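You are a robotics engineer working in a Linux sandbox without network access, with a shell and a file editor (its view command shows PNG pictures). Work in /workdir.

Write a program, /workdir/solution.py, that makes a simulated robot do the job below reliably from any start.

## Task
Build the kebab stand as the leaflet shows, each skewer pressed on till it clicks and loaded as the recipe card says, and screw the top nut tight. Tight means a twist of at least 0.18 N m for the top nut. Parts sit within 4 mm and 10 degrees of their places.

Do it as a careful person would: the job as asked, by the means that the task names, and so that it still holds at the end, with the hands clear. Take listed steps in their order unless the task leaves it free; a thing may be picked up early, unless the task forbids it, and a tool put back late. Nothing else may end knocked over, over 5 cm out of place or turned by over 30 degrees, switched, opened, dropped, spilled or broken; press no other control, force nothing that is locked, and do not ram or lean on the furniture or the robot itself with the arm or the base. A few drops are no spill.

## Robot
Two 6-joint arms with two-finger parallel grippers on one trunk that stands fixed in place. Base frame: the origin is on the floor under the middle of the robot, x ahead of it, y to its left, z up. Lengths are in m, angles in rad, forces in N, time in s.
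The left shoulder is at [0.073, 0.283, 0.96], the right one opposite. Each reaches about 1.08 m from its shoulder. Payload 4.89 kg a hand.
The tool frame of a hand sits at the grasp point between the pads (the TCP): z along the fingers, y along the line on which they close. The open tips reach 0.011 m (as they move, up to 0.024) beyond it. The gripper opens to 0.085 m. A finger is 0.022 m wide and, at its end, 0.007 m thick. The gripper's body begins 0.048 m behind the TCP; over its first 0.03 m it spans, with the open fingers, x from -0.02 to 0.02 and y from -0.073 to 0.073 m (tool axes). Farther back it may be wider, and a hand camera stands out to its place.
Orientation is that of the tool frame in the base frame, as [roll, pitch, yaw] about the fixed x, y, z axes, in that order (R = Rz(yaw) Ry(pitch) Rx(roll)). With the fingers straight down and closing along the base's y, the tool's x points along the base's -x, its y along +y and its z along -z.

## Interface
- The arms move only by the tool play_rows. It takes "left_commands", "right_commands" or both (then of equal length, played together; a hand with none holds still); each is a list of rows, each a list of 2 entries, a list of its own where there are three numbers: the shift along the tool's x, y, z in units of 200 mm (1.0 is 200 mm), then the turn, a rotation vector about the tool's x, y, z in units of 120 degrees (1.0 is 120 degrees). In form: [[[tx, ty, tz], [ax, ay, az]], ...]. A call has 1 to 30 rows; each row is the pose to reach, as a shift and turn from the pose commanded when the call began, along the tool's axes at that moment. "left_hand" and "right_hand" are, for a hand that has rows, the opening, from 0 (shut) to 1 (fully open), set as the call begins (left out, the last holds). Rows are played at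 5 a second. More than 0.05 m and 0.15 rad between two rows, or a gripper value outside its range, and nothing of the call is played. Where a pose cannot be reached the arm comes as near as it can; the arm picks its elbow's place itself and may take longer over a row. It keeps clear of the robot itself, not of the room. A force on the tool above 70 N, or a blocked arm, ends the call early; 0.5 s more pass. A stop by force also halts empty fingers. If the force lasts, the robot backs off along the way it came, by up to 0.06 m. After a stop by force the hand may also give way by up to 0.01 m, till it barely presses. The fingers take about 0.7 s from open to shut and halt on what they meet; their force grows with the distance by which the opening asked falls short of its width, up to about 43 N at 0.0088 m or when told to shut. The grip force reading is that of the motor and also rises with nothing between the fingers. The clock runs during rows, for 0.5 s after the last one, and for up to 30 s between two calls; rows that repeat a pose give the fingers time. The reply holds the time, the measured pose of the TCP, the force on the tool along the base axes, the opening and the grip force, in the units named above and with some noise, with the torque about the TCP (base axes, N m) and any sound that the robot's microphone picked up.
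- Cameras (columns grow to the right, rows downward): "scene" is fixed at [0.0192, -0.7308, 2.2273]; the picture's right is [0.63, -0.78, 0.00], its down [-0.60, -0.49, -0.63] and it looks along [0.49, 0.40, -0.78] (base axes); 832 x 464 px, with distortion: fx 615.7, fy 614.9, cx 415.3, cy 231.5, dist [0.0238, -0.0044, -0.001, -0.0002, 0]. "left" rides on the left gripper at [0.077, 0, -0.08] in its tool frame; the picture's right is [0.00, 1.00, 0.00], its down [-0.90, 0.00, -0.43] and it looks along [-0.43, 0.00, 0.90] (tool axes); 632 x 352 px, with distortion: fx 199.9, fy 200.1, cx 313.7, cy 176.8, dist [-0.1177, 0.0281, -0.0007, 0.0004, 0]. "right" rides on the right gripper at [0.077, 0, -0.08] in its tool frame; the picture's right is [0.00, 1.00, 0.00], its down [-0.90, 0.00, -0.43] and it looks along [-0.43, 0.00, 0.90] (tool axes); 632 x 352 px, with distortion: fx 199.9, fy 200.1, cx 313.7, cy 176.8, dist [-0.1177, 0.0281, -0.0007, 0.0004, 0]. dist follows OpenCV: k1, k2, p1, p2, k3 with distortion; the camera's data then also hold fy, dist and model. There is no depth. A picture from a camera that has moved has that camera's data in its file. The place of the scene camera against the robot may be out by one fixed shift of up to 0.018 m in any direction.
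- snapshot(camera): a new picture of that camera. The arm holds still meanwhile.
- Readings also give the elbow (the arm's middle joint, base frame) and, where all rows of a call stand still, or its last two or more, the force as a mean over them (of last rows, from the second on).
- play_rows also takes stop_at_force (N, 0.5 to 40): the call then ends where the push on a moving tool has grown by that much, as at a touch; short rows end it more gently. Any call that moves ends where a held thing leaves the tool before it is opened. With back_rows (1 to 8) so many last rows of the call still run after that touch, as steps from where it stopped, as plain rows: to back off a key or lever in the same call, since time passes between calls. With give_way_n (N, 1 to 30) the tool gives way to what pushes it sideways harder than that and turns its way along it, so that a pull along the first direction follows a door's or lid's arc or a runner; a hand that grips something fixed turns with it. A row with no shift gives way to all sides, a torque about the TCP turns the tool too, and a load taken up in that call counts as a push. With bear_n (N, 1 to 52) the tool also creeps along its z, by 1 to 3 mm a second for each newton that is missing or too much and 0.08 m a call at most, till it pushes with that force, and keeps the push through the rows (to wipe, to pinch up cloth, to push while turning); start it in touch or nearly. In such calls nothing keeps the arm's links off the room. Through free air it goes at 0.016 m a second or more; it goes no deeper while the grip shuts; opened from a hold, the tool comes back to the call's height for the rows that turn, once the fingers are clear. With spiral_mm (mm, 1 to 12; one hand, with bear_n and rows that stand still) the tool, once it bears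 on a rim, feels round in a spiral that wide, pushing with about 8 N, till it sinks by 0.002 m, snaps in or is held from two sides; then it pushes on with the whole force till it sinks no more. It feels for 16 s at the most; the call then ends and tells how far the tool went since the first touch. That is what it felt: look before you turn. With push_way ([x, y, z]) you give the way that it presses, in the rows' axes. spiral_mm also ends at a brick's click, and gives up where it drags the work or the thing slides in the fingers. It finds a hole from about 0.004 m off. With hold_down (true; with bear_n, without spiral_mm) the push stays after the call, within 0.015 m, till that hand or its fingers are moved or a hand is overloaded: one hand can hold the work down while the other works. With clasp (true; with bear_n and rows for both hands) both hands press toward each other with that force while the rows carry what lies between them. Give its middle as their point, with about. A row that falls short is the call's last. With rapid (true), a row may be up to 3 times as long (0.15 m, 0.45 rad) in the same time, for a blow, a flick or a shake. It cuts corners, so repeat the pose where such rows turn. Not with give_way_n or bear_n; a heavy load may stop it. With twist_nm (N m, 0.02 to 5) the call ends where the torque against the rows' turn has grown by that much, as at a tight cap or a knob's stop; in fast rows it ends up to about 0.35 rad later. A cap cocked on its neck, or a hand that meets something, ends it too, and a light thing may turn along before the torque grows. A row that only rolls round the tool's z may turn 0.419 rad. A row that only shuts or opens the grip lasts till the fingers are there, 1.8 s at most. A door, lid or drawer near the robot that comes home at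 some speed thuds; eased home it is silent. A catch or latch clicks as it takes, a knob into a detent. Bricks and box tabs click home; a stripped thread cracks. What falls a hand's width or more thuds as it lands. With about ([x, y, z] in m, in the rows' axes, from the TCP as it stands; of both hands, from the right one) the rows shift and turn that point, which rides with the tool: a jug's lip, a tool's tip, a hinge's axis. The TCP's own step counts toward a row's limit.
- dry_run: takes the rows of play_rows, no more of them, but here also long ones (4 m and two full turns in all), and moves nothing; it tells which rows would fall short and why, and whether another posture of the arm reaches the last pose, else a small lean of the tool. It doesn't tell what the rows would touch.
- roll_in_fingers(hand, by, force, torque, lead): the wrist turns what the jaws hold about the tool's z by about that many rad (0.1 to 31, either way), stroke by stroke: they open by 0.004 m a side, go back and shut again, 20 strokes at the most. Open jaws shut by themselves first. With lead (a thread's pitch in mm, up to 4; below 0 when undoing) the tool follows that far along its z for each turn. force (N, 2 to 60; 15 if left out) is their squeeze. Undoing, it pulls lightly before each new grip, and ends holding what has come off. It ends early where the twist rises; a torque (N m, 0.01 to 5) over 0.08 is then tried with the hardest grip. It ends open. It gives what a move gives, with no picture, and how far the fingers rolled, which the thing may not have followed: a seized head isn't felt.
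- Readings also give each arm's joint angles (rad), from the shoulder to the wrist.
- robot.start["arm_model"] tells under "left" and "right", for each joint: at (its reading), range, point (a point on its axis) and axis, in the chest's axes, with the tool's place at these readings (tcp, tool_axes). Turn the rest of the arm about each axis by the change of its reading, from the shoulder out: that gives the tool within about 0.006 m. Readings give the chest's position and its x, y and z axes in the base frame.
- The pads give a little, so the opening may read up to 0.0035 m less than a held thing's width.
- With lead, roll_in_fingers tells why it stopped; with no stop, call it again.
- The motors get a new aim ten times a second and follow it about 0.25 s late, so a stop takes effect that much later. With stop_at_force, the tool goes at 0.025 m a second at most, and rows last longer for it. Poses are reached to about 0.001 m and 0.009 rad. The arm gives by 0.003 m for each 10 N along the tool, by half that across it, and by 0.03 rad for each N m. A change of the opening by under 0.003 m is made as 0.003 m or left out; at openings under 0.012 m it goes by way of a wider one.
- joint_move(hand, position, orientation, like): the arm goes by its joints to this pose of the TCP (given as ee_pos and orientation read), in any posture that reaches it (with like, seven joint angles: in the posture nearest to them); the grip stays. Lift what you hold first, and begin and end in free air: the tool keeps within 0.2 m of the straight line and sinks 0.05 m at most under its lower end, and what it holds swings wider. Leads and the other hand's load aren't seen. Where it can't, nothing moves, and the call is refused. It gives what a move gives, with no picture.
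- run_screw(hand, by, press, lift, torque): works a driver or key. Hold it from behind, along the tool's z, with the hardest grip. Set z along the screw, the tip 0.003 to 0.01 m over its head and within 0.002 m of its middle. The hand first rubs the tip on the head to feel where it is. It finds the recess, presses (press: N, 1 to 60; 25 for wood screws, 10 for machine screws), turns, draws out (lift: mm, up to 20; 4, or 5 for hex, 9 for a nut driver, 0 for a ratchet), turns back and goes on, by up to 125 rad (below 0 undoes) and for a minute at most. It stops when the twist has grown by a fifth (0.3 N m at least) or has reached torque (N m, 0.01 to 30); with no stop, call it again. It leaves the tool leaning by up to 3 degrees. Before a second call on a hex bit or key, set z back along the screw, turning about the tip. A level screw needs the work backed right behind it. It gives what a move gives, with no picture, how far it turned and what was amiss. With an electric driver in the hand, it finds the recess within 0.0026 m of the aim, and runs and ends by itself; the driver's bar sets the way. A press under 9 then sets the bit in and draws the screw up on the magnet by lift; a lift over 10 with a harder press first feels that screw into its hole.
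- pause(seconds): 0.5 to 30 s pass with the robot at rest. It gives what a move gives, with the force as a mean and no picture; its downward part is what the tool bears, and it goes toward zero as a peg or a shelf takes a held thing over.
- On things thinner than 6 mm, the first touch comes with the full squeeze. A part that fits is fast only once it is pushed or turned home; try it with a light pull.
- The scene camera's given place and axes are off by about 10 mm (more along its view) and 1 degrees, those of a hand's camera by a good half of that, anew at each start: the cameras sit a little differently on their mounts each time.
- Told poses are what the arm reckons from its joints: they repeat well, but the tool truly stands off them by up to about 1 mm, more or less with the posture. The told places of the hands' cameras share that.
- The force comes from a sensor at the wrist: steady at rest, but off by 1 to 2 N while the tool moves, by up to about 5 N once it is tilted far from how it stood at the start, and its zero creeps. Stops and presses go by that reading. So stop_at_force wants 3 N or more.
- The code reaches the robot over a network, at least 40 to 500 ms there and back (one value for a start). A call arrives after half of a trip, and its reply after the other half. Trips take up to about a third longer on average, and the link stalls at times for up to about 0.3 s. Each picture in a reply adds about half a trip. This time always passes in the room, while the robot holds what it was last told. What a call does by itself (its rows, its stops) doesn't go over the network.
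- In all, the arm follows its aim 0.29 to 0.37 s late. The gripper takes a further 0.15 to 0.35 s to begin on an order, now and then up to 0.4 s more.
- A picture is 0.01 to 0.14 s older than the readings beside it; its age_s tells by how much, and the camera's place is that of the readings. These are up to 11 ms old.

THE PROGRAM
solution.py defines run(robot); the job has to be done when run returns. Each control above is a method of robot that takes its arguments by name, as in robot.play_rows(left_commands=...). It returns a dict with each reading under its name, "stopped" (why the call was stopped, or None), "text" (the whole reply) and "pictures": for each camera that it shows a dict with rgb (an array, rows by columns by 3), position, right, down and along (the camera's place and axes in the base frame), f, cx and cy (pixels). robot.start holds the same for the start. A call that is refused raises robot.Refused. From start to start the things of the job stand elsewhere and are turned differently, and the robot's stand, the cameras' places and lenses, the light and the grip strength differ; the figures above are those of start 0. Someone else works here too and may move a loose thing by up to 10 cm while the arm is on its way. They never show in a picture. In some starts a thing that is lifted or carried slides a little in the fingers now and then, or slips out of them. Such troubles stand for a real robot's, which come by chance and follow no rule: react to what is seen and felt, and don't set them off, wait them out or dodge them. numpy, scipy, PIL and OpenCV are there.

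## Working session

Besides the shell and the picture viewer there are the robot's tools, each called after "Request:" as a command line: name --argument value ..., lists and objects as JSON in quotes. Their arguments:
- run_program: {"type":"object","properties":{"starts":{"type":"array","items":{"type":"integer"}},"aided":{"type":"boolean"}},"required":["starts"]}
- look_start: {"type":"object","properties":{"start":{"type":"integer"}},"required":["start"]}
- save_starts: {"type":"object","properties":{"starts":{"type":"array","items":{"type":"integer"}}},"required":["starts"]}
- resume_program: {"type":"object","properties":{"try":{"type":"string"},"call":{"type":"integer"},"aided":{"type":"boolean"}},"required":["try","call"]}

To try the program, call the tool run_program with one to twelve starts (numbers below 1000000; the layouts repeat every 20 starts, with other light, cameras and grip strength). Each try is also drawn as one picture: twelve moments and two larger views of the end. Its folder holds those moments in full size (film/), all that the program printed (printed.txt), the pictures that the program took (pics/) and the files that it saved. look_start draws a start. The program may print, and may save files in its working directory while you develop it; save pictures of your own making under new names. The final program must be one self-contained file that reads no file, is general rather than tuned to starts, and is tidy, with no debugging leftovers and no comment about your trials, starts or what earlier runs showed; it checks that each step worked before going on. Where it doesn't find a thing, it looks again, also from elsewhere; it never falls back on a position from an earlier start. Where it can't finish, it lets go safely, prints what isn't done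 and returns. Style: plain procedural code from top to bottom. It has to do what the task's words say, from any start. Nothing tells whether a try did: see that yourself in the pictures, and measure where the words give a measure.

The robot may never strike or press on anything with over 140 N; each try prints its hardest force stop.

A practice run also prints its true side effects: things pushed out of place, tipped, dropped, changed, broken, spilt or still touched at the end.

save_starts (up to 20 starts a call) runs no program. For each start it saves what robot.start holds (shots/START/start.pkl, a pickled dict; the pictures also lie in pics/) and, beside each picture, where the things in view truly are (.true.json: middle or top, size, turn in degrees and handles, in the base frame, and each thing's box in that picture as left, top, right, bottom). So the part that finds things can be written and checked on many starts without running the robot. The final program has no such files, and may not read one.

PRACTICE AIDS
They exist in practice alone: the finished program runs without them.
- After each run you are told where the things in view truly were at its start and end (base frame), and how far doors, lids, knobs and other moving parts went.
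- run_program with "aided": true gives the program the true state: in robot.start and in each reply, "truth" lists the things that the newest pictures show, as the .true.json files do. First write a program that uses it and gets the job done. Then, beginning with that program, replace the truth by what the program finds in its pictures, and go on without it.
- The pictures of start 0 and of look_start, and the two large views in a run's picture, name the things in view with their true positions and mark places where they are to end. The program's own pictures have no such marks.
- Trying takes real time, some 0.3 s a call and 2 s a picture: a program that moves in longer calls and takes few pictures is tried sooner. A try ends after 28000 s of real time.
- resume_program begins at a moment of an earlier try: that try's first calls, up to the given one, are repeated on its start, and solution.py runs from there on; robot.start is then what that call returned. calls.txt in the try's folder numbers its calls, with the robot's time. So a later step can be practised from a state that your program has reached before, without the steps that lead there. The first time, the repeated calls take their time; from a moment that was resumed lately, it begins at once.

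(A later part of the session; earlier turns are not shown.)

Request:
run_program --starts '[0,1,2,3,4,5,6,7,8,9,10,15]' --aided true

```text
start 0: the program ran to its end; ended at 487 s after 219 calls; force stops 0; side effects: none; picture: runs/020_start0/film.png
truly, at the start (base frame, m): kebab stand middle [0.847, -0.027, 0.826], turned -91.0 degrees; corn wheel middle [0.694, 0.452, 0.753], turned 173.0 degrees; onion round middle [0.675, 0.08, 0.748], turned -133.0 degrees; courgette round middle [0.725, 0.339, 0.755], turned 138.0 degrees; tomato chunk middle [0.993, 0.124, 0.759], turned -79.0 degrees; courgette round middle [1.038, -0.06, 0.749], turned -23.0 degrees; tomato chunk middle [0.8, 0.451, 0.751], turned 34.0 degrees; corn wheel middle [0.724, 0.234, 0.76], turned 81.0 degrees; onion round middle [0.903, 0.184, 0.756], turned 77.0 degrees; onion round middle [0.847, 0.339, 0.756], turned 48.0 degrees; courgette round middle [0.984, 0.366, 0.757], turned 34.0 degrees; tomato chunk middle [1.013, 0.242, 0.759], turned 85.0 degrees; corn wheel middle [0.803, 0.182, 0.761], turned 148.0 degrees; three-armed holder middle [0.914, -0.288, 0.749], turned 106.0 degrees; butter cup middle [0.943, -0.452, 0.751], turned 15.0 degrees; upright skewer middle [0.723, -0.228, 0.811], turned -90.0 degrees
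truly, at the end (base frame, m): kebab stand middle [0.846, -0.026, 0.826], turned -90.0 degrees; corn wheel middle [0.694, 0.452, 0.753], turned 173.0 degrees; onion round middle [0.675, 0.08, 0.748], turned -133.0 degrees; courgette round middle [0.725, 0.339, 0.755], turned 138.0 degrees; tomato chunk middle [0.993, 0.124, 0.759], turned -79.0 degrees; courgette round middle [0.7, 0.0, 0.749], turned -14.0 degrees; tomato chunk middle [0.8, 0.451, 0.751], turned 34.0 degrees; corn wheel middle [0.724, 0.234, 0.76], turned 81.0 degrees; onion round middle [0.903, 0.184, 0.756], turned 77.0 degrees; onion round middle [0.847, 0.339, 0.756], turned 48.0 degrees; courgette round middle [0.984, 0.366, 0.757], turned 34.0 degrees; tomato chunk middle [1.013, 0.242, 0.759], turned 85.0 degrees; corn wheel middle [0.803, 0.182, 0.761], turned 148.0 degrees; three-armed holder middle [0.914, -0.288, 0.749], turned 106.0 degrees; butter cup middle [0.943, -0.452, 0.751], turned 15.0 degrees; upright skewer middle [0.723, -0.228, 0.811], turned -90.0 degrees
#218 CRASH Trouble('the right hand has no clear way to where it has to go')
#218 END real 580 MISSING hol0.869 cup0.889 cor0.781 oni0.802 cou0.821 tom0.841 oni0.776 cou0.794 tom0.815 cor0.839 cou0.777 tom

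start 1: the program ran to its end; ended at 1208 s after 625 calls; force stops 0; side effects: none; picture: runs/020_start1/film.png
truly, at the start (base frame, m): kebab stand middle [0.755, -0.115, 0.826], turned -172.0 degrees; corn wheel middle [0.747, 0.297, 0.761], turned -99.0 degrees; onion round middle [0.623, 0.232, 0.753], turned -8.0 degrees; courgette round middle [0.889, 0.092, 0.757], turned -70.0 degrees; tomato chunk middle [0.936, 0.002, 0.751], turned 157.0 degrees; courgette round middle [0.843, 0.028, 0.749], turned 2.0 degrees; tomato chunk middle [0.824, 0.168, 0.759], turned -46.0 degrees; corn wheel middle [0.702, 0.046, 0.753], turned 116.0 degrees; onion round middle [0.699, 0.182, 0.756], turned -74.0 degrees; onion round middle [0.812, 0.442, 0.748], turned 171.0 degrees; courgette round middle [0.89, 0.402, 0.749], turned 162.0 degrees; tomato chunk middle [0.817, 0.25, 0.759], turned -14.0 degrees; corn wheel middle [0.693, 0.423, 0.753], turned 75.0 degrees; three-armed holder middle [0.871, -0.362, 0.749], turned -10.0 degrees; butter cup middle [0.721, -0.58, 0.751], turned -60.0 degrees; upright skewer middle [0.707, -0.293, 0.811], turned -107.0 degrees
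truly, at the end (base frame, m): kebab stand middle [0.787, -0.081, 0.826], turned 84.0 degrees; corn wheel middle [0.732, -0.104, 0.839], turned 158.0 degrees; onion round middle [0.815, -0.069, 0.844], turned -115.0 degrees; courgette round middle [0.803, -0.158, 0.821], turned -171.0 degrees; tomato chunk middle [0.805, -0.158, 0.841], turned 5.0 degrees; courgette round middle [0.734, -0.105, 0.795], turned -105.0 degrees; tomato chunk middle [0.732, -0.103, 0.815], turned -90.0 degrees; corn wheel middle [0.805, -0.158, 0.781], turned -8.0 degrees; onion round middle [0.732, -0.105, 0.777], turned -178.0 degrees; onion round middle [0.806, -0.158, 0.803], turned 62.0 degrees; courgette round middle [0.815, -0.07, 0.778], turned 64.0 degrees; tomato chunk middle [0.815, -0.068, 0.798], turned -119.0 degrees; corn wheel middle [0.815, -0.069, 0.822], turned -27.0 degrees; three-armed holder middle [0.789, -0.122, 0.869], turned -157.0 degrees; butter cup middle [0.784, -0.11, 0.889], turned -164.0 degrees; upright skewer middle [0.815, -0.069, 0.816], turned 150.0 degrees
#624 END real 1897 ALL IN PLACE

start 2: the program ran to its end; ended at 751 s after 425 calls; force stops 0; side effects: kebab tomato2 broken; picture: runs/020_start2/film.png
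truly, at the start (base frame, m): kebab stand middle [0.84, -0.1, 0.826], turned -90.0 degrees; corn wheel middle [0.693, 0.105, 0.759], turned -54.0 degrees; onion round middle [0.875, 0.066, 0.756], turned 4.0 degrees; courgette round middle [0.696, 0.203, 0.754], turned 94.0 degrees; tomato chunk middle [0.995, -0.168, 0.751], turned -85.0 degrees; courgette round middle [1.009, 0.269, 0.757], turned -76.0 degrees; tomato chunk middle [0.99, -0.107, 0.751], turned 170.0 degrees; corn wheel middle [0.703, -0.008, 0.753], turned 171.0 degrees; onion round middle [0.779, 0.145, 0.756], turned -167.0 degrees; onion round middle [0.996, 0.174, 0.756], turned 142.0 degrees; courgette round middle [0.86, 0.408, 0.749], turned 163.0 degrees; tomato chunk middle [0.897, 0.283, 0.759], turned -13.0 degrees; corn wheel middle [0.728, 0.327, 0.761], turned 60.0 degrees; three-armed holder middle [0.914, -0.38, 0.749], turned 66.0 degrees; butter cup middle [0.824, -0.583, 0.751], turned 87.0 degrees; upright skewer middle [0.698, -0.289, 0.811], turned -80.0 degrees
truly, at the end (base frame, m): kebab stand middle [0.84, -0.1, 0.826], turned -90.0 degrees; corn wheel middle [0.693, 0.105, 0.759], turned -54.0 degrees; onion round middle [0.815, -0.024, 0.803], turned 4.0 degrees; courgette round middle [0.893, -0.072, 0.795], turned 101.0 degrees; tomato chunk middle [0.892, -0.07, 0.815], turned -114.0 degrees; courgette round middle [0.815, -0.024, 0.821], turned -105.0 degrees; tomato chunk middle [0.991, -0.107, 0.751], turned 170.0 degrees; corn wheel middle [0.814, -0.115, 0.822], turned 172.0 degrees; onion round middle [0.893, -0.071, 0.777], turned -169.0 degrees; onion round middle [0.996, 0.174, 0.756], turned 142.0 degrees; courgette round middle [0.815, -0.116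, 0.778], turned 161.0 degrees; tomato chunk middle [0.815, -0.114, 0.798], turned -25.0 degrees; corn wheel middle [0.815, -0.025, 0.781], turned 56.0 degrees; three-armed holder middle [0.914, -0.38, 0.749], turned 66.0 degrees; butter cup middle [0.824, -0.583, 0.751], turned 87.0 degrees; upright skewer middle [0.814, -0.115, 0.816], turned -81.0 degrees
#424 CRASH Trouble('the right hand has no clear way to where it has to go')
#424 END real 895 MISSING hol0.869 cup0.889 tom0.841 cor0.839 oni0.844

start 3: the program ran to its end; ended at 809 s after 394 calls; force stops 0; side effects: none; picture: runs/020_start3/film.png
truly, at the start (base frame, m): kebab stand middle [0.726, -0.205, 0.826], turned -90.0 degrees; corn wheel middle [0.616, 0.304, 0.753], turned -110.0 degrees; onion round middle [0.573, -0.259, 0.748], turned -6.0 degrees; courgette round middle [0.586, 0.02, 0.756], turned 78.0 degrees; tomato chunk middle [0.868, -0.096, 0.751], turned 24.0 degrees; courgette round middle [0.986, 0.267, 0.749], turned 162.0 degrees; tomato chunk middle [0.638, 0.2, 0.759], turned 31.0 degrees; corn wheel middle [0.755, 0.205, 0.761], turned -25.0 degrees; onion round middle [0.773, 0.088, 0.756], turned -83.0 degrees; onion round middle [0.842, -0.008, 0.756], turned -4.0 degrees; courgette round middle [0.879, 0.196, 0.757], turned -164.0 degrees; tomato chunk middle [0.838, 0.306, 0.751], turned -161.0 degrees; corn wheel middle [0.597, 0.125, 0.761], turned 49.0 degrees; three-armed holder middle [0.754, -0.413, 0.749], turned 84.0 degrees; butter cup middle [0.87, -0.627, 0.751], turned -136.0 degrees; upright skewer middle [0.651, -0.41, 0.811], turned -88.0 degrees
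truly, at the end (base frame, m): kebab stand middle [0.726, -0.205, 0.826], turned -90.0 degrees; corn wheel middle [0.701, -0.221, 0.822], turned -111.0 degrees; onion round middle [0.779, -0.176, 0.777], turned -1.0 degrees; courgette round middle [0.7, -0.129, 0.821], turned 78.0 degrees; tomato chunk middle [0.699, -0.22, 0.798], turned 19.0 degrees; courgette round middle [0.779, -0.175, 0.795], turned 159.0 degrees; tomato chunk middle [0.779, -0.176, 0.815], turned 27.0 degrees; corn wheel middle [0.755, 0.205, 0.761], turned -25.0 degrees; onion round middle [0.701, -0.129, 0.803], turned -81.0 degrees; onion round middle [0.842, -0.008, 0.756], turned -4.0 degrees; courgette round middle [0.701, -0.221, 0.778], turned -151.0 degrees; tomato chunk middle [0.838, 0.306, 0.751], turned -161.0 degrees; corn wheel middle [0.701, -0.13, 0.781], turned 50.0 degrees; three-armed holder middle [0.754, -0.413, 0.749], turned 84.0 degrees; butter cup middle [0.87, -0.627, 0.751], turned -136.0 degrees; upright skewer middle [0.7, -0.22, 0.816], turned -88.0 degrees
#393 CRASH Trouble('the left hand has no clear way to where it has to go')
#393 END real 990 MISSING hol0.869 cup0.889 tom0.841 cor0.839 oni0.844

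start 4: the program ran to its end; ended at 1648 s after 781 calls; force stops 0; side effects: none; picture: runs/020_start4/film.png
truly, at the start (base frame, m): kebab stand middle [0.777, -0.019, 0.826], turned -5.0 degrees; corn wheel middle [0.57, 0.02, 0.753], turned 116.0 degrees; onion round middle [0.785, 0.489, 0.748], turned 90.0 degrees; courgette round middle [0.855, 0.277, 0.757], turned -109.0 degrees; tomato chunk middle [0.763, 0.272, 0.759], turned 111.0 degrees; courgette round middle [0.724, 0.188, 0.757], turned -115.0 degrees; tomato chunk middle [0.953, 0.19, 0.751], turned -134.0 degrees; corn wheel middle [0.6, 0.352, 0.761], turned -100.0 degrees; onion round middle [0.574, 0.214, 0.756], turned -91.0 degrees; onion round middle [0.602, 0.273, 0.756], turned 94.0 degrees; courgette round middle [0.753, 0.372, 0.757], turned 98.0 degrees; tomato chunk middle [0.963, 0.365, 0.751], turned -35.0 degrees; corn wheel middle [0.706, 0.491, 0.753], turned -111.0 degrees; three-armed holder middle [0.797, -0.211, 0.749], turned 111.0 degrees; butter cup middle [0.868, -0.357, 0.751], turned -49.0 degrees; upright skewer middle [0.608, -0.182, 0.811], turned -67.0 degrees
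truly, at the end (base frame, m): kebab stand middle [0.776, -0.021, 0.826], turned -10.0 degrees; corn wheel middle [0.756, 0.036, 0.839], turned 112.0 degrees; onion round middle [0.756, 0.036, 0.777], turned 101.0 degrees; courgette round middle [0.756, 0.036, 0.795], turned -107.0 degrees; tomato chunk middle [0.757, 0.034, 0.815], turned 106.0 degrees; courgette round middle [0.698, -0.034, 0.821], turned -120.0 degrees; tomato chunk middle [0.698, -0.035, 0.841], turned -138.0 degrees; corn wheel middle [0.787, -0.051, 0.822], turned -105.0 degrees; onion round middle [0.787, -0.049, 0.844], turned -73.0 degrees; onion round middle [0.698, -0.035, 0.803], turned 80.0 degrees; courgette round middle [0.786, -0.05, 0.778], turned 93.0 degrees; tomato chunk middle [0.786, -0.05, 0.798], turned -42.0 degrees; corn wheel middle [0.699, -0.033, 0.781], turned -127.0 degrees; three-armed holder middle [0.736, -0.021, 0.869], turned 110.0 degrees; butter cup middle [0.748, -0.017, 0.889], turned -54.0 degrees; upright skewer middle [0.787, -0.049, 0.816], turned -73.0 degrees
#780 END real 2269 ALL IN PLACE

start 5: the program ran to its end; ended at 297 s after 147 calls; force stops 0; side effects: none; picture: runs/020_start5/film.png
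truly, at the start (base frame, m): kebab stand middle [0.84, -0.05, 0.826], turned -90.0 degrees; corn wheel middle [0.851, 0.111, 0.757], turned -7.0 degrees; onion round middle [0.982, -0.03, 0.748], turned -92.0 degrees; courgette round middle [1.03, 0.152, 0.749], turned 87.0 degrees; tomato chunk middle [0.935, 0.153, 0.759], turned 71.0 degrees; courgette round middle [0.694, 0.354, 0.757], turned 56.0 degrees; tomato chunk middle [0.795, 0.391, 0.759], turned 76.0 degrees; corn wheel middle [0.685, 0.263, 0.76], turned 87.0 degrees; onion round middle [0.681, 0.06, 0.748], turned 88.0 degrees; onion round middle [0.874, 0.36, 0.756], turned -43.0 degrees; courgette round middle [0.871, 0.225, 0.757], turned 123.0 degrees; tomato chunk middle [0.703, 0.139, 0.759], turned -36.0 degrees; corn wheel middle [0.991, 0.472, 0.753], turned 92.0 degrees; three-armed holder middle [0.851, -0.275, 0.749], turned 104.0 degrees; butter cup middle [0.809, -0.444, 0.751], turned -95.0 degrees; upright skewer middle [0.715, -0.234, 0.811], turned -91.0 degrees
truly, at the end (base frame, m): kebab stand middle [0.84, -0.05, 0.826], turned -90.0 degrees; corn wheel middle [0.851, 0.111, 0.757], turned -7.0 degrees; onion round middle [0.76, 0.1, 0.748], turned -22.0 degrees; courgette round middle [1.03, 0.152, 0.749], turned 87.0 degrees; tomato chunk middle [0.935, 0.153, 0.759], turned 71.0 degrees; courgette round middle [0.694, 0.354, 0.757], turned 56.0 degrees; tomato chunk middle [0.795, 0.391, 0.759], turned 76.0 degrees; corn wheel middle [0.685, 0.263, 0.76], turned 87.0 degrees; onion round middle [0.681, 0.06, 0.748], turned 88.0 degrees; onion round middle [0.874, 0.36, 0.756], turned -43.0 degrees; courgette round middle [0.871, 0.225, 0.757], turned 123.0 degrees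; tomato chunk middle [0.703, 0.139, 0.759], turned -36.0 degrees; corn wheel middle [0.991, 0.472, 0.753], turned 92.0 degrees; three-armed holder middle [0.851, -0.275, 0.749], turned 104.0 degrees; butter cup middle [0.809, -0.444, 0.751], turned -95.0 degrees; upright skewer middle [0.715, -0.234, 0.811], turned -91.0 degrees
#146 CRASH Trouble('the right hand has no clear way to where it has to go')
#146 END real 369 MISSING hol0.869 cup0.889 cor0.781 oni0.802 cou0.821 tom0.841 oni0.776 cou0.794 tom0.815 cor0.839 cou0.777 tom

start 6: the program ran to its end; ended at 1028 s after 452 calls; force stops 0; side effects: kebab skewer2 on the floor; picture: runs/020_start6/film.png
truly, at the start (base frame, m): kebab stand middle [0.74, -0.1, 0.826], turned -90.0 degrees; corn wheel middle [0.725, 0.102, 0.761], turned 170.0 degrees; onion round middle [0.902, -0.156, 0.748], turned 106.0 degrees; courgette round middle [0.792, 0.085, 0.757], turned 107.0 degrees; tomato chunk middle [0.594, -0.024, 0.751], turned -88.0 degrees; courgette round middle [0.92, -0.015, 0.749], turned -60.0 degrees; tomato chunk middle [0.879, 0.355, 0.751], turned -52.0 degrees; corn wheel middle [0.627, 0.093, 0.758], turned 38.0 degrees; onion round middle [0.893, 0.242, 0.756], turned 91.0 degrees; onion round middle [0.742, 0.22, 0.756], turned -3.0 degrees; courgette round middle [0.914, 0.156, 0.757], turned -39.0 degrees; tomato chunk middle [0.73, 0.43, 0.751], turned 142.0 degrees; corn wheel middle [0.557, 0.367, 0.753], turned 87.0 degrees; three-armed holder middle [0.695, -0.502, 0.749], turned 93.0 degrees; butter cup middle [0.858, -0.31, 0.751], turned -71.0 degrees; upright skewer middle [0.652, -0.271, 0.811], turned -100.0 degrees
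truly, at the end (base frame, m): kebab stand middle [0.747, -0.101, 0.826], turned -96.0 degrees; corn wheel middle [0.725, 0.102, 0.761], turned 170.0 degrees; onion round middle [0.902, -0.156, 0.748], turned 106.0 degrees; courgette round middle [0.792, 0.085, 0.757], turned 107.0 degrees; tomato chunk middle [0.594, -0.024, 0.751], turned -88.0 degrees; courgette round middle [0.92, -0.015, 0.749], turned -60.0 degrees; tomato chunk middle [0.879, 0.355, 0.751], turned -52.0 degrees; corn wheel middle [0.627, 0.093, 0.758], turned 38.0 degrees; onion round middle [0.893, 0.242, 0.756], turned 91.0 degrees; onion round middle [0.742, 0.22, 0.756], turned -3.0 degrees; courgette round middle [0.914, 0.156, 0.757], turned -39.0 degrees; tomato chunk middle [0.73, 0.43, 0.751], turned 142.0 degrees; corn wheel middle [0.557, 0.367, 0.753], turned 87.0 degrees; three-armed holder middle [0.695, -0.502, 0.749], turned 93.0 degrees; butter cup middle [0.858, -0.31, 0.751], turned -71.0 degrees; upright skewer middle [0.728, -0.025, 0.816], turned -100.0 degrees
#451 END real 1100 MISSING hol0.869 cup0.889 cor0.781 oni0.802 cou0.821 tom0.841 oni0.776 cou0.794 tom0.815 cor0.839 cou0.777 tom

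start 7: the program ran to its end; ended at 1408 s after 645 calls; force stops 0; side effects: none; picture: runs/020_start7/film.png
truly, at the start (base frame, m): kebab stand middle [0.734, -0.204, 0.826], turned -88.0 degrees; corn wheel middle [0.941, -0.12, 0.753], turned 162.0 degrees; onion round middle [0.789, 0.212, 0.756], turned -102.0 degrees; courgette round middle [0.9, 0.289, 0.749], turned -171.0 degrees; tomato chunk middle [0.884, 0.009, 0.759], turned 4.0 degrees; courgette round middle [0.778, 0.112, 0.757], turned 51.0 degrees; tomato chunk middle [0.96, 0.089, 0.751], turned -96.0 degrees; corn wheel middle [0.589, -0.06, 0.753], turned -87.0 degrees; onion round middle [0.906, 0.203, 0.753], turned -167.0 degrees; onion round middle [0.663, 0.22, 0.756], turned 64.0 degrees; courgette round middle [0.579, 0.114, 0.754], turned 50.0 degrees; tomato chunk middle [0.684, 0.327, 0.751], turned 99.0 degrees; corn wheel middle [0.668, 0.108, 0.761], turned 48.0 degrees; three-armed holder middle [0.764, -0.422, 0.749], turned 8.0 degrees; butter cup middle [0.675, -0.563, 0.751], turned -141.0 degrees; upright skewer middle [0.652, -0.371, 0.811], turned -86.0 degrees
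truly, at the end (base frame, m): kebab stand middle [0.733, -0.205, 0.826], turned -93.0 degrees; corn wheel middle [0.786, -0.179, 0.839], turned 159.0 degrees; onion round middle [0.711, -0.13, 0.803], turned -105.0 degrees; courgette round middle [0.786, -0.178, 0.795], turned -170.0 degrees; tomato chunk middle [0.785, -0.178, 0.815], turned 1.0 degrees; courgette round middle [0.706, -0.219, 0.778], turned 51.0 degrees; tomato chunk middle [0.71, -0.13, 0.841], turned -108.0 degrees; corn wheel middle [0.712, -0.13, 0.781], turned -92.0 degrees; onion round middle [0.707, -0.22, 0.844], turned -172.0 degrees; onion round middle [0.787, -0.178, 0.777], turned 59.0 degrees; courgette round middle [0.711, -0.13, 0.821], turned 45.0 degrees; tomato chunk middle [0.706, -0.218, 0.798], turned 93.0 degrees; corn wheel middle [0.706, -0.219, 0.822], turned 44.0 degrees; three-armed holder middle [0.728, -0.165, 0.869], turned 28.0 degrees; butter cup middle [0.734, -0.176, 0.889], turned -142.0 degrees; upright skewer middle [0.706, -0.219, 0.816], turned -91.0 degrees
#644 END real 2116 ALL IN PLACE

start 8: the program ran to its end; ended at 566 s after 285 calls; force stops 0; side effects: kebab tomato1 broken; picture: runs/020_start8/film.png
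truly, at the start (base frame, m): kebab stand middle [0.698, -0.158, 0.826], turned -4.0 degrees; corn wheel middle [0.879, -0.096, 0.753], turned 124.0 degrees; onion round middle [0.703, 0.08, 0.756], turned -43.0 degrees; courgette round middle [0.811, -0.018, 0.749], turned -179.0 degrees; tomato chunk middle [0.912, -0.179, 0.751], turned -164.0 degrees; courgette round middle [0.593, 0.342, 0.749], turned -109.0 degrees; tomato chunk middle [0.824, 0.341, 0.751], turned 158.0 degrees; corn wheel middle [0.88, 0.205, 0.761], turned 143.0 degrees; onion round middle [0.777, 0.092, 0.756], turned 99.0 degrees; onion round middle [0.772, 0.184, 0.756], turned -156.0 degrees; courgette round middle [0.95, 0.343, 0.749], turned -109.0 degrees; tomato chunk middle [0.847, 0.07, 0.759], turned -72.0 degrees; corn wheel middle [0.742, -0.013, 0.753], turned 108.0 degrees; three-armed holder middle [0.828, -0.344, 0.749], turned -43.0 degrees; butter cup middle [0.622, -0.539, 0.751], turned -62.0 degrees; upright skewer middle [0.653, -0.32, 0.811], turned -110.0 degrees
truly, at the end (base frame, m): kebab stand middle [0.699, -0.158, 0.826], turned -4.0 degrees; corn wheel middle [0.879, -0.096, 0.753], turned 124.0 degrees; onion round middle [0.671, -0.104, 0.777], turned -41.0 degrees; courgette round middle [0.622, -0.18, 0.778], turned 176.0 degrees; tomato chunk middle [0.912, -0.178, 0.751], turned -163.0 degrees; courgette round middle [0.672, -0.105, 0.795], turned -106.0 degrees; tomato chunk middle [0.824, 0.341, 0.751], turned 158.0 degrees; corn wheel middle [0.88, 0.205, 0.761], turned 143.0 degrees; onion round middle [0.777, 0.092, 0.756], turned 99.0 degrees; onion round middle [0.621, -0.18, 0.796], turned -158.0 degrees; courgette round middle [0.712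, -0.186, 0.778], turned -110.0 degrees; tomato chunk middle [0.847, 0.07, 0.759], turned -72.0 degrees; corn wheel middle [0.742, -0.013, 0.753], turned 108.0 degrees; three-armed holder middle [0.828, -0.344, 0.749], turned -43.0 degrees; butter cup middle [0.622, -0.539, 0.751], turned -62.0 degrees; upright skewer middle [0.712, -0.185, 0.816], turned -110.0 degrees
#284 CRASH Trouble('the right hand has no clear way to where it has to go')
#284 END real 686 MISSING hol0.869 cup0.889 cou0.814 tom0.834 tom0.815 cou0.836 tom0.798 cou0.819 oni0.837

start 9: the program ran to its end; ended at 1341 s after 655 calls; force stops 0; side effects: kebab tomato1 broken; picture: runs/020_start9/film.png
truly, at the start (base frame, m): kebab stand middle [0.74, -0.15, 0.826], turned -90.0 degrees; corn wheel middle [0.595, -0.183, 0.753], turned 10.0 degrees; onion round middle [0.888, -0.102, 0.748], turned -93.0 degrees; courgette round middle [0.874, 0.075, 0.757], turned 136.0 degrees; tomato chunk middle [0.823, 0.351, 0.751], turned 126.0 degrees; courgette round middle [0.788, 0.193, 0.757], turned 83.0 degrees; tomato chunk middle [0.609, -0.024, 0.751], turned -65.0 degrees; corn wheel middle [0.579, 0.219, 0.758], turned -6.0 degrees; onion round middle [0.696, 0.363, 0.748], turned -169.0 degrees; onion round middle [0.916, 0.34, 0.748], turned 104.0 degrees; courgette round middle [0.621, 0.108, 0.757], turned -98.0 degrees; tomato chunk middle [0.888, -0.019, 0.751], turned -45.0 degrees; corn wheel middle [0.585, 0.297, 0.759], turned 104.0 degrees; three-armed holder middle [0.59, -0.571, 0.749], turned 158.0 degrees; butter cup middle [0.738, -0.433, 0.751], turned -161.0 degrees; upright skewer middle [0.605, -0.345, 0.811], turned -96.0 degrees
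truly, at the end (base frame, m): kebab stand middle [0.74, -0.15, 0.826], turned -90.0 degrees; corn wheel middle [0.714, -0.075, 0.781], turned 8.0 degrees; onion round middle [0.791, -0.12, 0.777], turned -92.0 degrees; courgette round middle [0.713, -0.075, 0.821], turned 135.0 degrees; tomato chunk middle [0.823, 0.351, 0.751], turned 126.0 degrees; courgette round middle [0.792, -0.119, 0.795], turned 81.0 degrees; tomato chunk middle [0.712, -0.166, 0.798], turned -68.0 degrees; corn wheel middle [0.579, 0.219, 0.758], turned -6.0 degrees; onion round middle [0.715, -0.075, 0.803], turned -168.0 degrees; onion round middle [0.916, 0.34, 0.748], turned 104.0 degrees; courgette round middle [0.715, -0.165, 0.778], turned -97.0 degrees; tomato chunk middle [0.791, -0.121, 0.815], turned -39.0 degrees; corn wheel middle [0.585, 0.297, 0.759], turned 104.0 degrees; three-armed holder middle [0.59, -0.571, 0.749], turned 158.0 degrees; butter cup middle [0.738, -0.433, 0.751], turned -161.0 degrees; upright skewer middle [0.714, -0.165, 0.816], turned -96.0 degrees
#654 END real 1436 MISSING hol0.869 cup0.889 tom0.841 cor0.839 cor0.822 oni0.844

start 10: the program ran to its end; ended at 1715 s after 753 calls; force stops 0; side effects: none; picture: runs/020_start10/film.png
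truly, at the start (base frame, m): kebab stand middle [0.79, -0.05, 0.826], turned -90.0 degrees; corn wheel middle [0.669, 0.131, 0.761], turned 28.0 degrees; onion round middle [0.929, 0.049, 0.748], turned 144.0 degrees; courgette round middle [0.969, 0.274, 0.749], turned -19.0 degrees; tomato chunk middle [0.883, 0.496, 0.751], turned 77.0 degrees; courgette round middle [0.868, 0.345, 0.757], turned -114.0 degrees; tomato chunk middle [0.82, 0.183, 0.759], turned 13.0 degrees; corn wheel middle [0.634, 0.029, 0.753], turned 21.0 degrees; onion round middle [0.742, 0.28, 0.756], turned 89.0 degrees; onion round middle [0.693, 0.398, 0.753], turned 10.0 degrees; courgette round middle [0.801, 0.111, 0.755], turned 19.0 degrees; tomato chunk middle [0.804, 0.433, 0.751], turned -27.0 degrees; corn wheel middle [0.664, 0.253, 0.761], turned -164.0 degrees; three-armed holder middle [0.852, -0.359, 0.749], turned -25.0 degrees; butter cup middle [0.779, -0.531, 0.751], turned -178.0 degrees; upright skewer middle [0.692, -0.215, 0.811], turned -85.0 degrees
truly, at the end (base frame, m): kebab stand middle [0.788, -0.05, 0.826], turned -93.0 degrees; corn wheel middle [0.761, -0.065, 0.822], turned 23.0 degrees; onion round middle [0.765, 0.026, 0.803], turned 131.0 degrees; courgette round middle [0.841, -0.022, 0.795], turned -23.0 degrees; tomato chunk middle [0.76, -0.065, 0.798], turned 75.0 degrees; courgette round middle [0.761, -0.065, 0.778], turned -116.0 degrees; tomato chunk middle [0.766, 0.026, 0.841], turned 9.0 degrees; corn wheel middle [0.841, -0.023, 0.839], turned 24.0 degrees; onion round middle [0.841, -0.022, 0.777], turned 81.0 degrees; onion round middle [0.761, -0.065, 0.844], turned 6.0 degrees; courgette round middle [0.766, 0.026, 0.821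], turned 18.0 degrees; tomato chunk middle [0.841, -0.024, 0.815], turned -29.0 degrees; corn wheel middle [0.766, 0.025, 0.781], turned -165.0 degrees; three-armed holder middle [0.783, -0.009, 0.869], turned 27.0 degrees; butter cup middle [0.79, -0.021, 0.889], turned 179.0 degrees; upright skewer middle [0.761, -0.064, 0.816], turned -88.0 degrees
#752 END real 2456 ALL IN PLACE

start 15: the program ran to its end; ended at 606 s after 287 calls; force stops 0; side effects: kebab courgette1 is still touched; picture: runs/020_start15/film.png
truly, at the start (base frame, m): kebab stand middle [0.891, -0.166, 0.826], turned 171.0 degrees; corn wheel middle [0.705, 0.331, 0.753], turned 130.0 degrees; onion round middle [0.81, -0.009, 0.748], turned -54.0 degrees; courgette round middle [0.949, 0.06, 0.757], turned -48.0 degrees; tomato chunk middle [0.878, 0.349, 0.751], turned 91.0 degrees; courgette round middle [0.89, -0.013, 0.749], turned 97.0 degrees; tomato chunk middle [0.685, 0.251, 0.757], turned 15.0 degrees; corn wheel middle [0.705, -0.078, 0.753], turned -41.0 degrees; onion round middle [0.715, 0.016, 0.753], turned -50.0 degrees; onion round middle [0.793, 0.34, 0.748], turned 76.0 degrees; courgette round middle [1.041, 0.265, 0.749], turned -96.0 degrees; tomato chunk middle [1.055, 0.342, 0.751], turned 151.0 degrees; corn wheel middle [0.868, 0.279, 0.761], turned 85.0 degrees; three-armed holder middle [0.864, -0.397, 0.749], turned 116.0 degrees; butter cup middle [0.836, -0.52, 0.751], turned 46.0 degrees; upright skewer middle [0.714, -0.308, 0.811], turned -95.0 degrees
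truly, at the end (base frame, m): kebab stand middle [0.891, -0.166, 0.826], turned 171.0 degrees; corn wheel middle [0.705, 0.331, 0.753], turned 130.0 degrees; onion round middle [0.912, -0.222, 0.777], turned -52.0 degrees; courgette round middle [0.943, 0.057, 0.958], turned -48.0 degrees; tomato chunk middle [0.878, 0.349, 0.751], turned 91.0 degrees; courgette round middle [0.88, -0.137, 0.778], turned 99.0 degrees; tomato chunk middle [0.685, 0.251, 0.757], turned 15.0 degrees; corn wheel middle [0.969, -0.153, 0.781], turned -47.0 degrees; onion round middle [0.715, 0.016, 0.753], turned -51.0 degrees; onion round middle [0.968, -0.154, 0.803], turned 82.0 degrees; courgette round middle [1.041, 0.265, 0.749], turned -96.0 degrees; tomato chunk middle [1.055, 0.342, 0.751], turned 151.0 degrees; corn wheel middle [0.868, 0.279, 0.761], turned 85.0 degrees; three-armed holder middle [0.864, -0.397, 0.749], turned 116.0 degrees; butter cup middle [0.836, -0.52, 0.751], turned 46.0 degrees; upright skewer middle [0.88, -0.138, 0.816], turned -96.0 degrees
#286 CRASH Trouble('the right hand has no clear way to where it has to go')
#286 END real 710 MISSING hol0.869 cup0.889 cou0.821 tom0.841 cou0.794 tom0.815 cor0.839 tom0.798 cor0.822 oni0.844
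```

```bash
cd /workdir; ls; wc -l src/*; cat build.sh; cat src/a_head.py
```

```text
build.sh
dev
pics
runs
shots
solution.py
src
start0
  112 src/a_head.py
  470 src/b_vision.py
  295 src/c_plan.py
  111 src/d_move.py
   95 src/e_survey.py
  286 src/f_steps.py
 1369 total
#!/bin/bash
# usage: build.sh [dev [extra.py]]
cd /workdir; cat src/[a-y]_*.py > solution.py
if [ "$1" = dev ]; then cat dev/tail.py >> solution.py; [ -n "$2" ] && cat dev/$2 >> solution.py; fi
python3 -c "import ast;ast.parse(open('/workdir/solution.py').read())" && wc -l solution.py
"""Build the kebab stand: skewers, four layers of food, holder, butter cup and top nut.

Only the hand cameras are used. A hand's pose is [x, y, z, yaw, tilt]: the tool points straight down at
tilt 0, and leans about its closing axis otherwise. A thing's pose is the 4x4 frame of the middle of its
underside. Lengths are in m, angles in rad.
"""
import heapq
import itertools
from types import SimpleNamespace

import cv2
import numpy as np
from scipy import ndimage
from scipy.optimize import least_squares, linear_sum_assignment
from scipy.spatial.distance import cdist
from scipy.spatial.transform import Rotation

# ---------------------------------------------------------------- the workplace and the parts

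SIDE = {"right": -1, "left": 1}
TABLE, BOARD = 0.740, 0.748                 # heights of the table top and the cutting board
BOARD_HALF = (0.15, 0.13)                   # half the board's length and width
RACK_FLOOR = 0.745                          # where a skewer's foot stands in the rack
TABLE_COLOUR = np.array([0.298, 0.386, 0.5])
WORK_AREA = (0.50, 1.24, -0.80, 0.70)       # x from, x to, y from, y to
SIGN_LEAN, SIGN_HEIGHT = 0.5, 0.27          # leaflet and recipe card: set-back per height, and height

FOODS = ("corn", "onion", "courgette", "tomato")
SIZE = {  # radius, height
    "corn": (0.024, 0.026), "onion": (0.0225, 0.017), "courgette": (0.0205, 0.019), "tomato": (0.020, 0.022),
    "skewer": (0.011, 0.132), "holder": (0.012, 0.018), "cup": (0.027, 0.022), "nut": (0.017, 0.028),
    "stand": (0.091, 0.172), "rack": (0.075, 0.015), "board": (0.195, 0.008),
}
USUAL_LEAN = 0.3                            # of a piece that lies across the board's edge
HOLE_SHADE = 0.0006                         # how far under a piece's top its hole looks darkest
PEG_RADIUS = 0.052
PEG_ANGLES = np.radians([210, 90, -30])     # LEFT, BACK and RIGHT on the card, counted from the handle
PEG_TOP, PEG_SEAT, FOOT_HEIGHT = 0.760, 0.750, 0.018
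COLLAR_TOP, POST_TOP = 0.860, 0.912
POST_PARTS = ("holder", "cup", "nut")
THREAD_PITCH = 0.001

UP = np.array([0.0, 0.0, 1.0])
NO_BALLS = np.zeros((0, 4))                 # bodies are modelled as balls: x, y, z, radius
job = SimpleNamespace()


class Trouble(Exception):
    """A step did not work out; it may be tried again."""


# ---------------------------------------------------------------- geometry

def wrap(angle, period=2 * np.pi):
    return (angle + period / 2) % period - period / 2


def heading(angle):
    angle = np.asarray(angle, float)
    return np.stack([np.cos(angle), np.sin(angle), np.zeros_like(angle)], -1)


def frame(position, yaw=0.0):
    result = np.eye(4)
    result[:3, :3] = Rotation.from_rotvec(UP * yaw).as_matrix()
    result[:3, 3] = position
    return result


def yaw_of(pose):
    return np.arctan2(pose[1, 0], pose[0, 0])


def lean_of(pose):
    return np.arccos(np.clip(pose[2, 2], -1, 1))


def apply(pose, points):
    return np.asarray(points) @ pose[:3, :3].T + pose[:3, 3]


def tool_frames(poses):
    """4x4 frames of the tool for one or many hand poses."""
    poses = np.asarray(poses, float)
    ahead, tilt = heading(poses[..., 3]), poses[..., 4, None]
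    result = np.zeros(poses.shape[:-1] + (4, 4))
    result[..., :3, 0] = -np.cos(tilt) * ahead - np.sin(tilt) * UP
    result[..., :3, 1] = heading(poses[..., 3] + np.pi / 2)
    result[..., :3, 2] = np.sin(tilt) * ahead - np.cos(tilt) * UP
    result[..., :3, 3] = poses[..., :3]
    result[..., 3, 3] = 1
    return result


def finger_reach(width):
    return 0.024 - 0.013 * ((width - 0.012) / 0.073) ** 2


def gripper_boxes(width):
    """Low and high corners of boxes round the half of the hand on the tool's +y side."""
    tip, pad = finger_reach(width), width / 2
    boxes = np.array([
        [-0.011, pad, tip - 0.012, 0.011, pad + 0.009, tip],
        [-0.011, pad, -0.020, 0.011, pad + 0.014, tip - 0.012],
        [-0.020, max(pad - 0.012, 0.006), -0.048, 0.020, pad + 0.032, -0.017],
        [-0.020, -0.01, -0.100, 0.020, 0.073, -0.048],
        [-0.038, -0.01, -0.140, 0.038, 0.040, -0.080],
        [-0.056, -0.01, -0.122, -0.030, 0.018, -0.078],
        [0.057, -0.01, -0.120, 0.099, 0.018, -0.078],
        [0.030, -0.01, -0.130, 0.072, 0.018, -0.098]])
    return boxes[:, :3], boxes[:, 3:]
```

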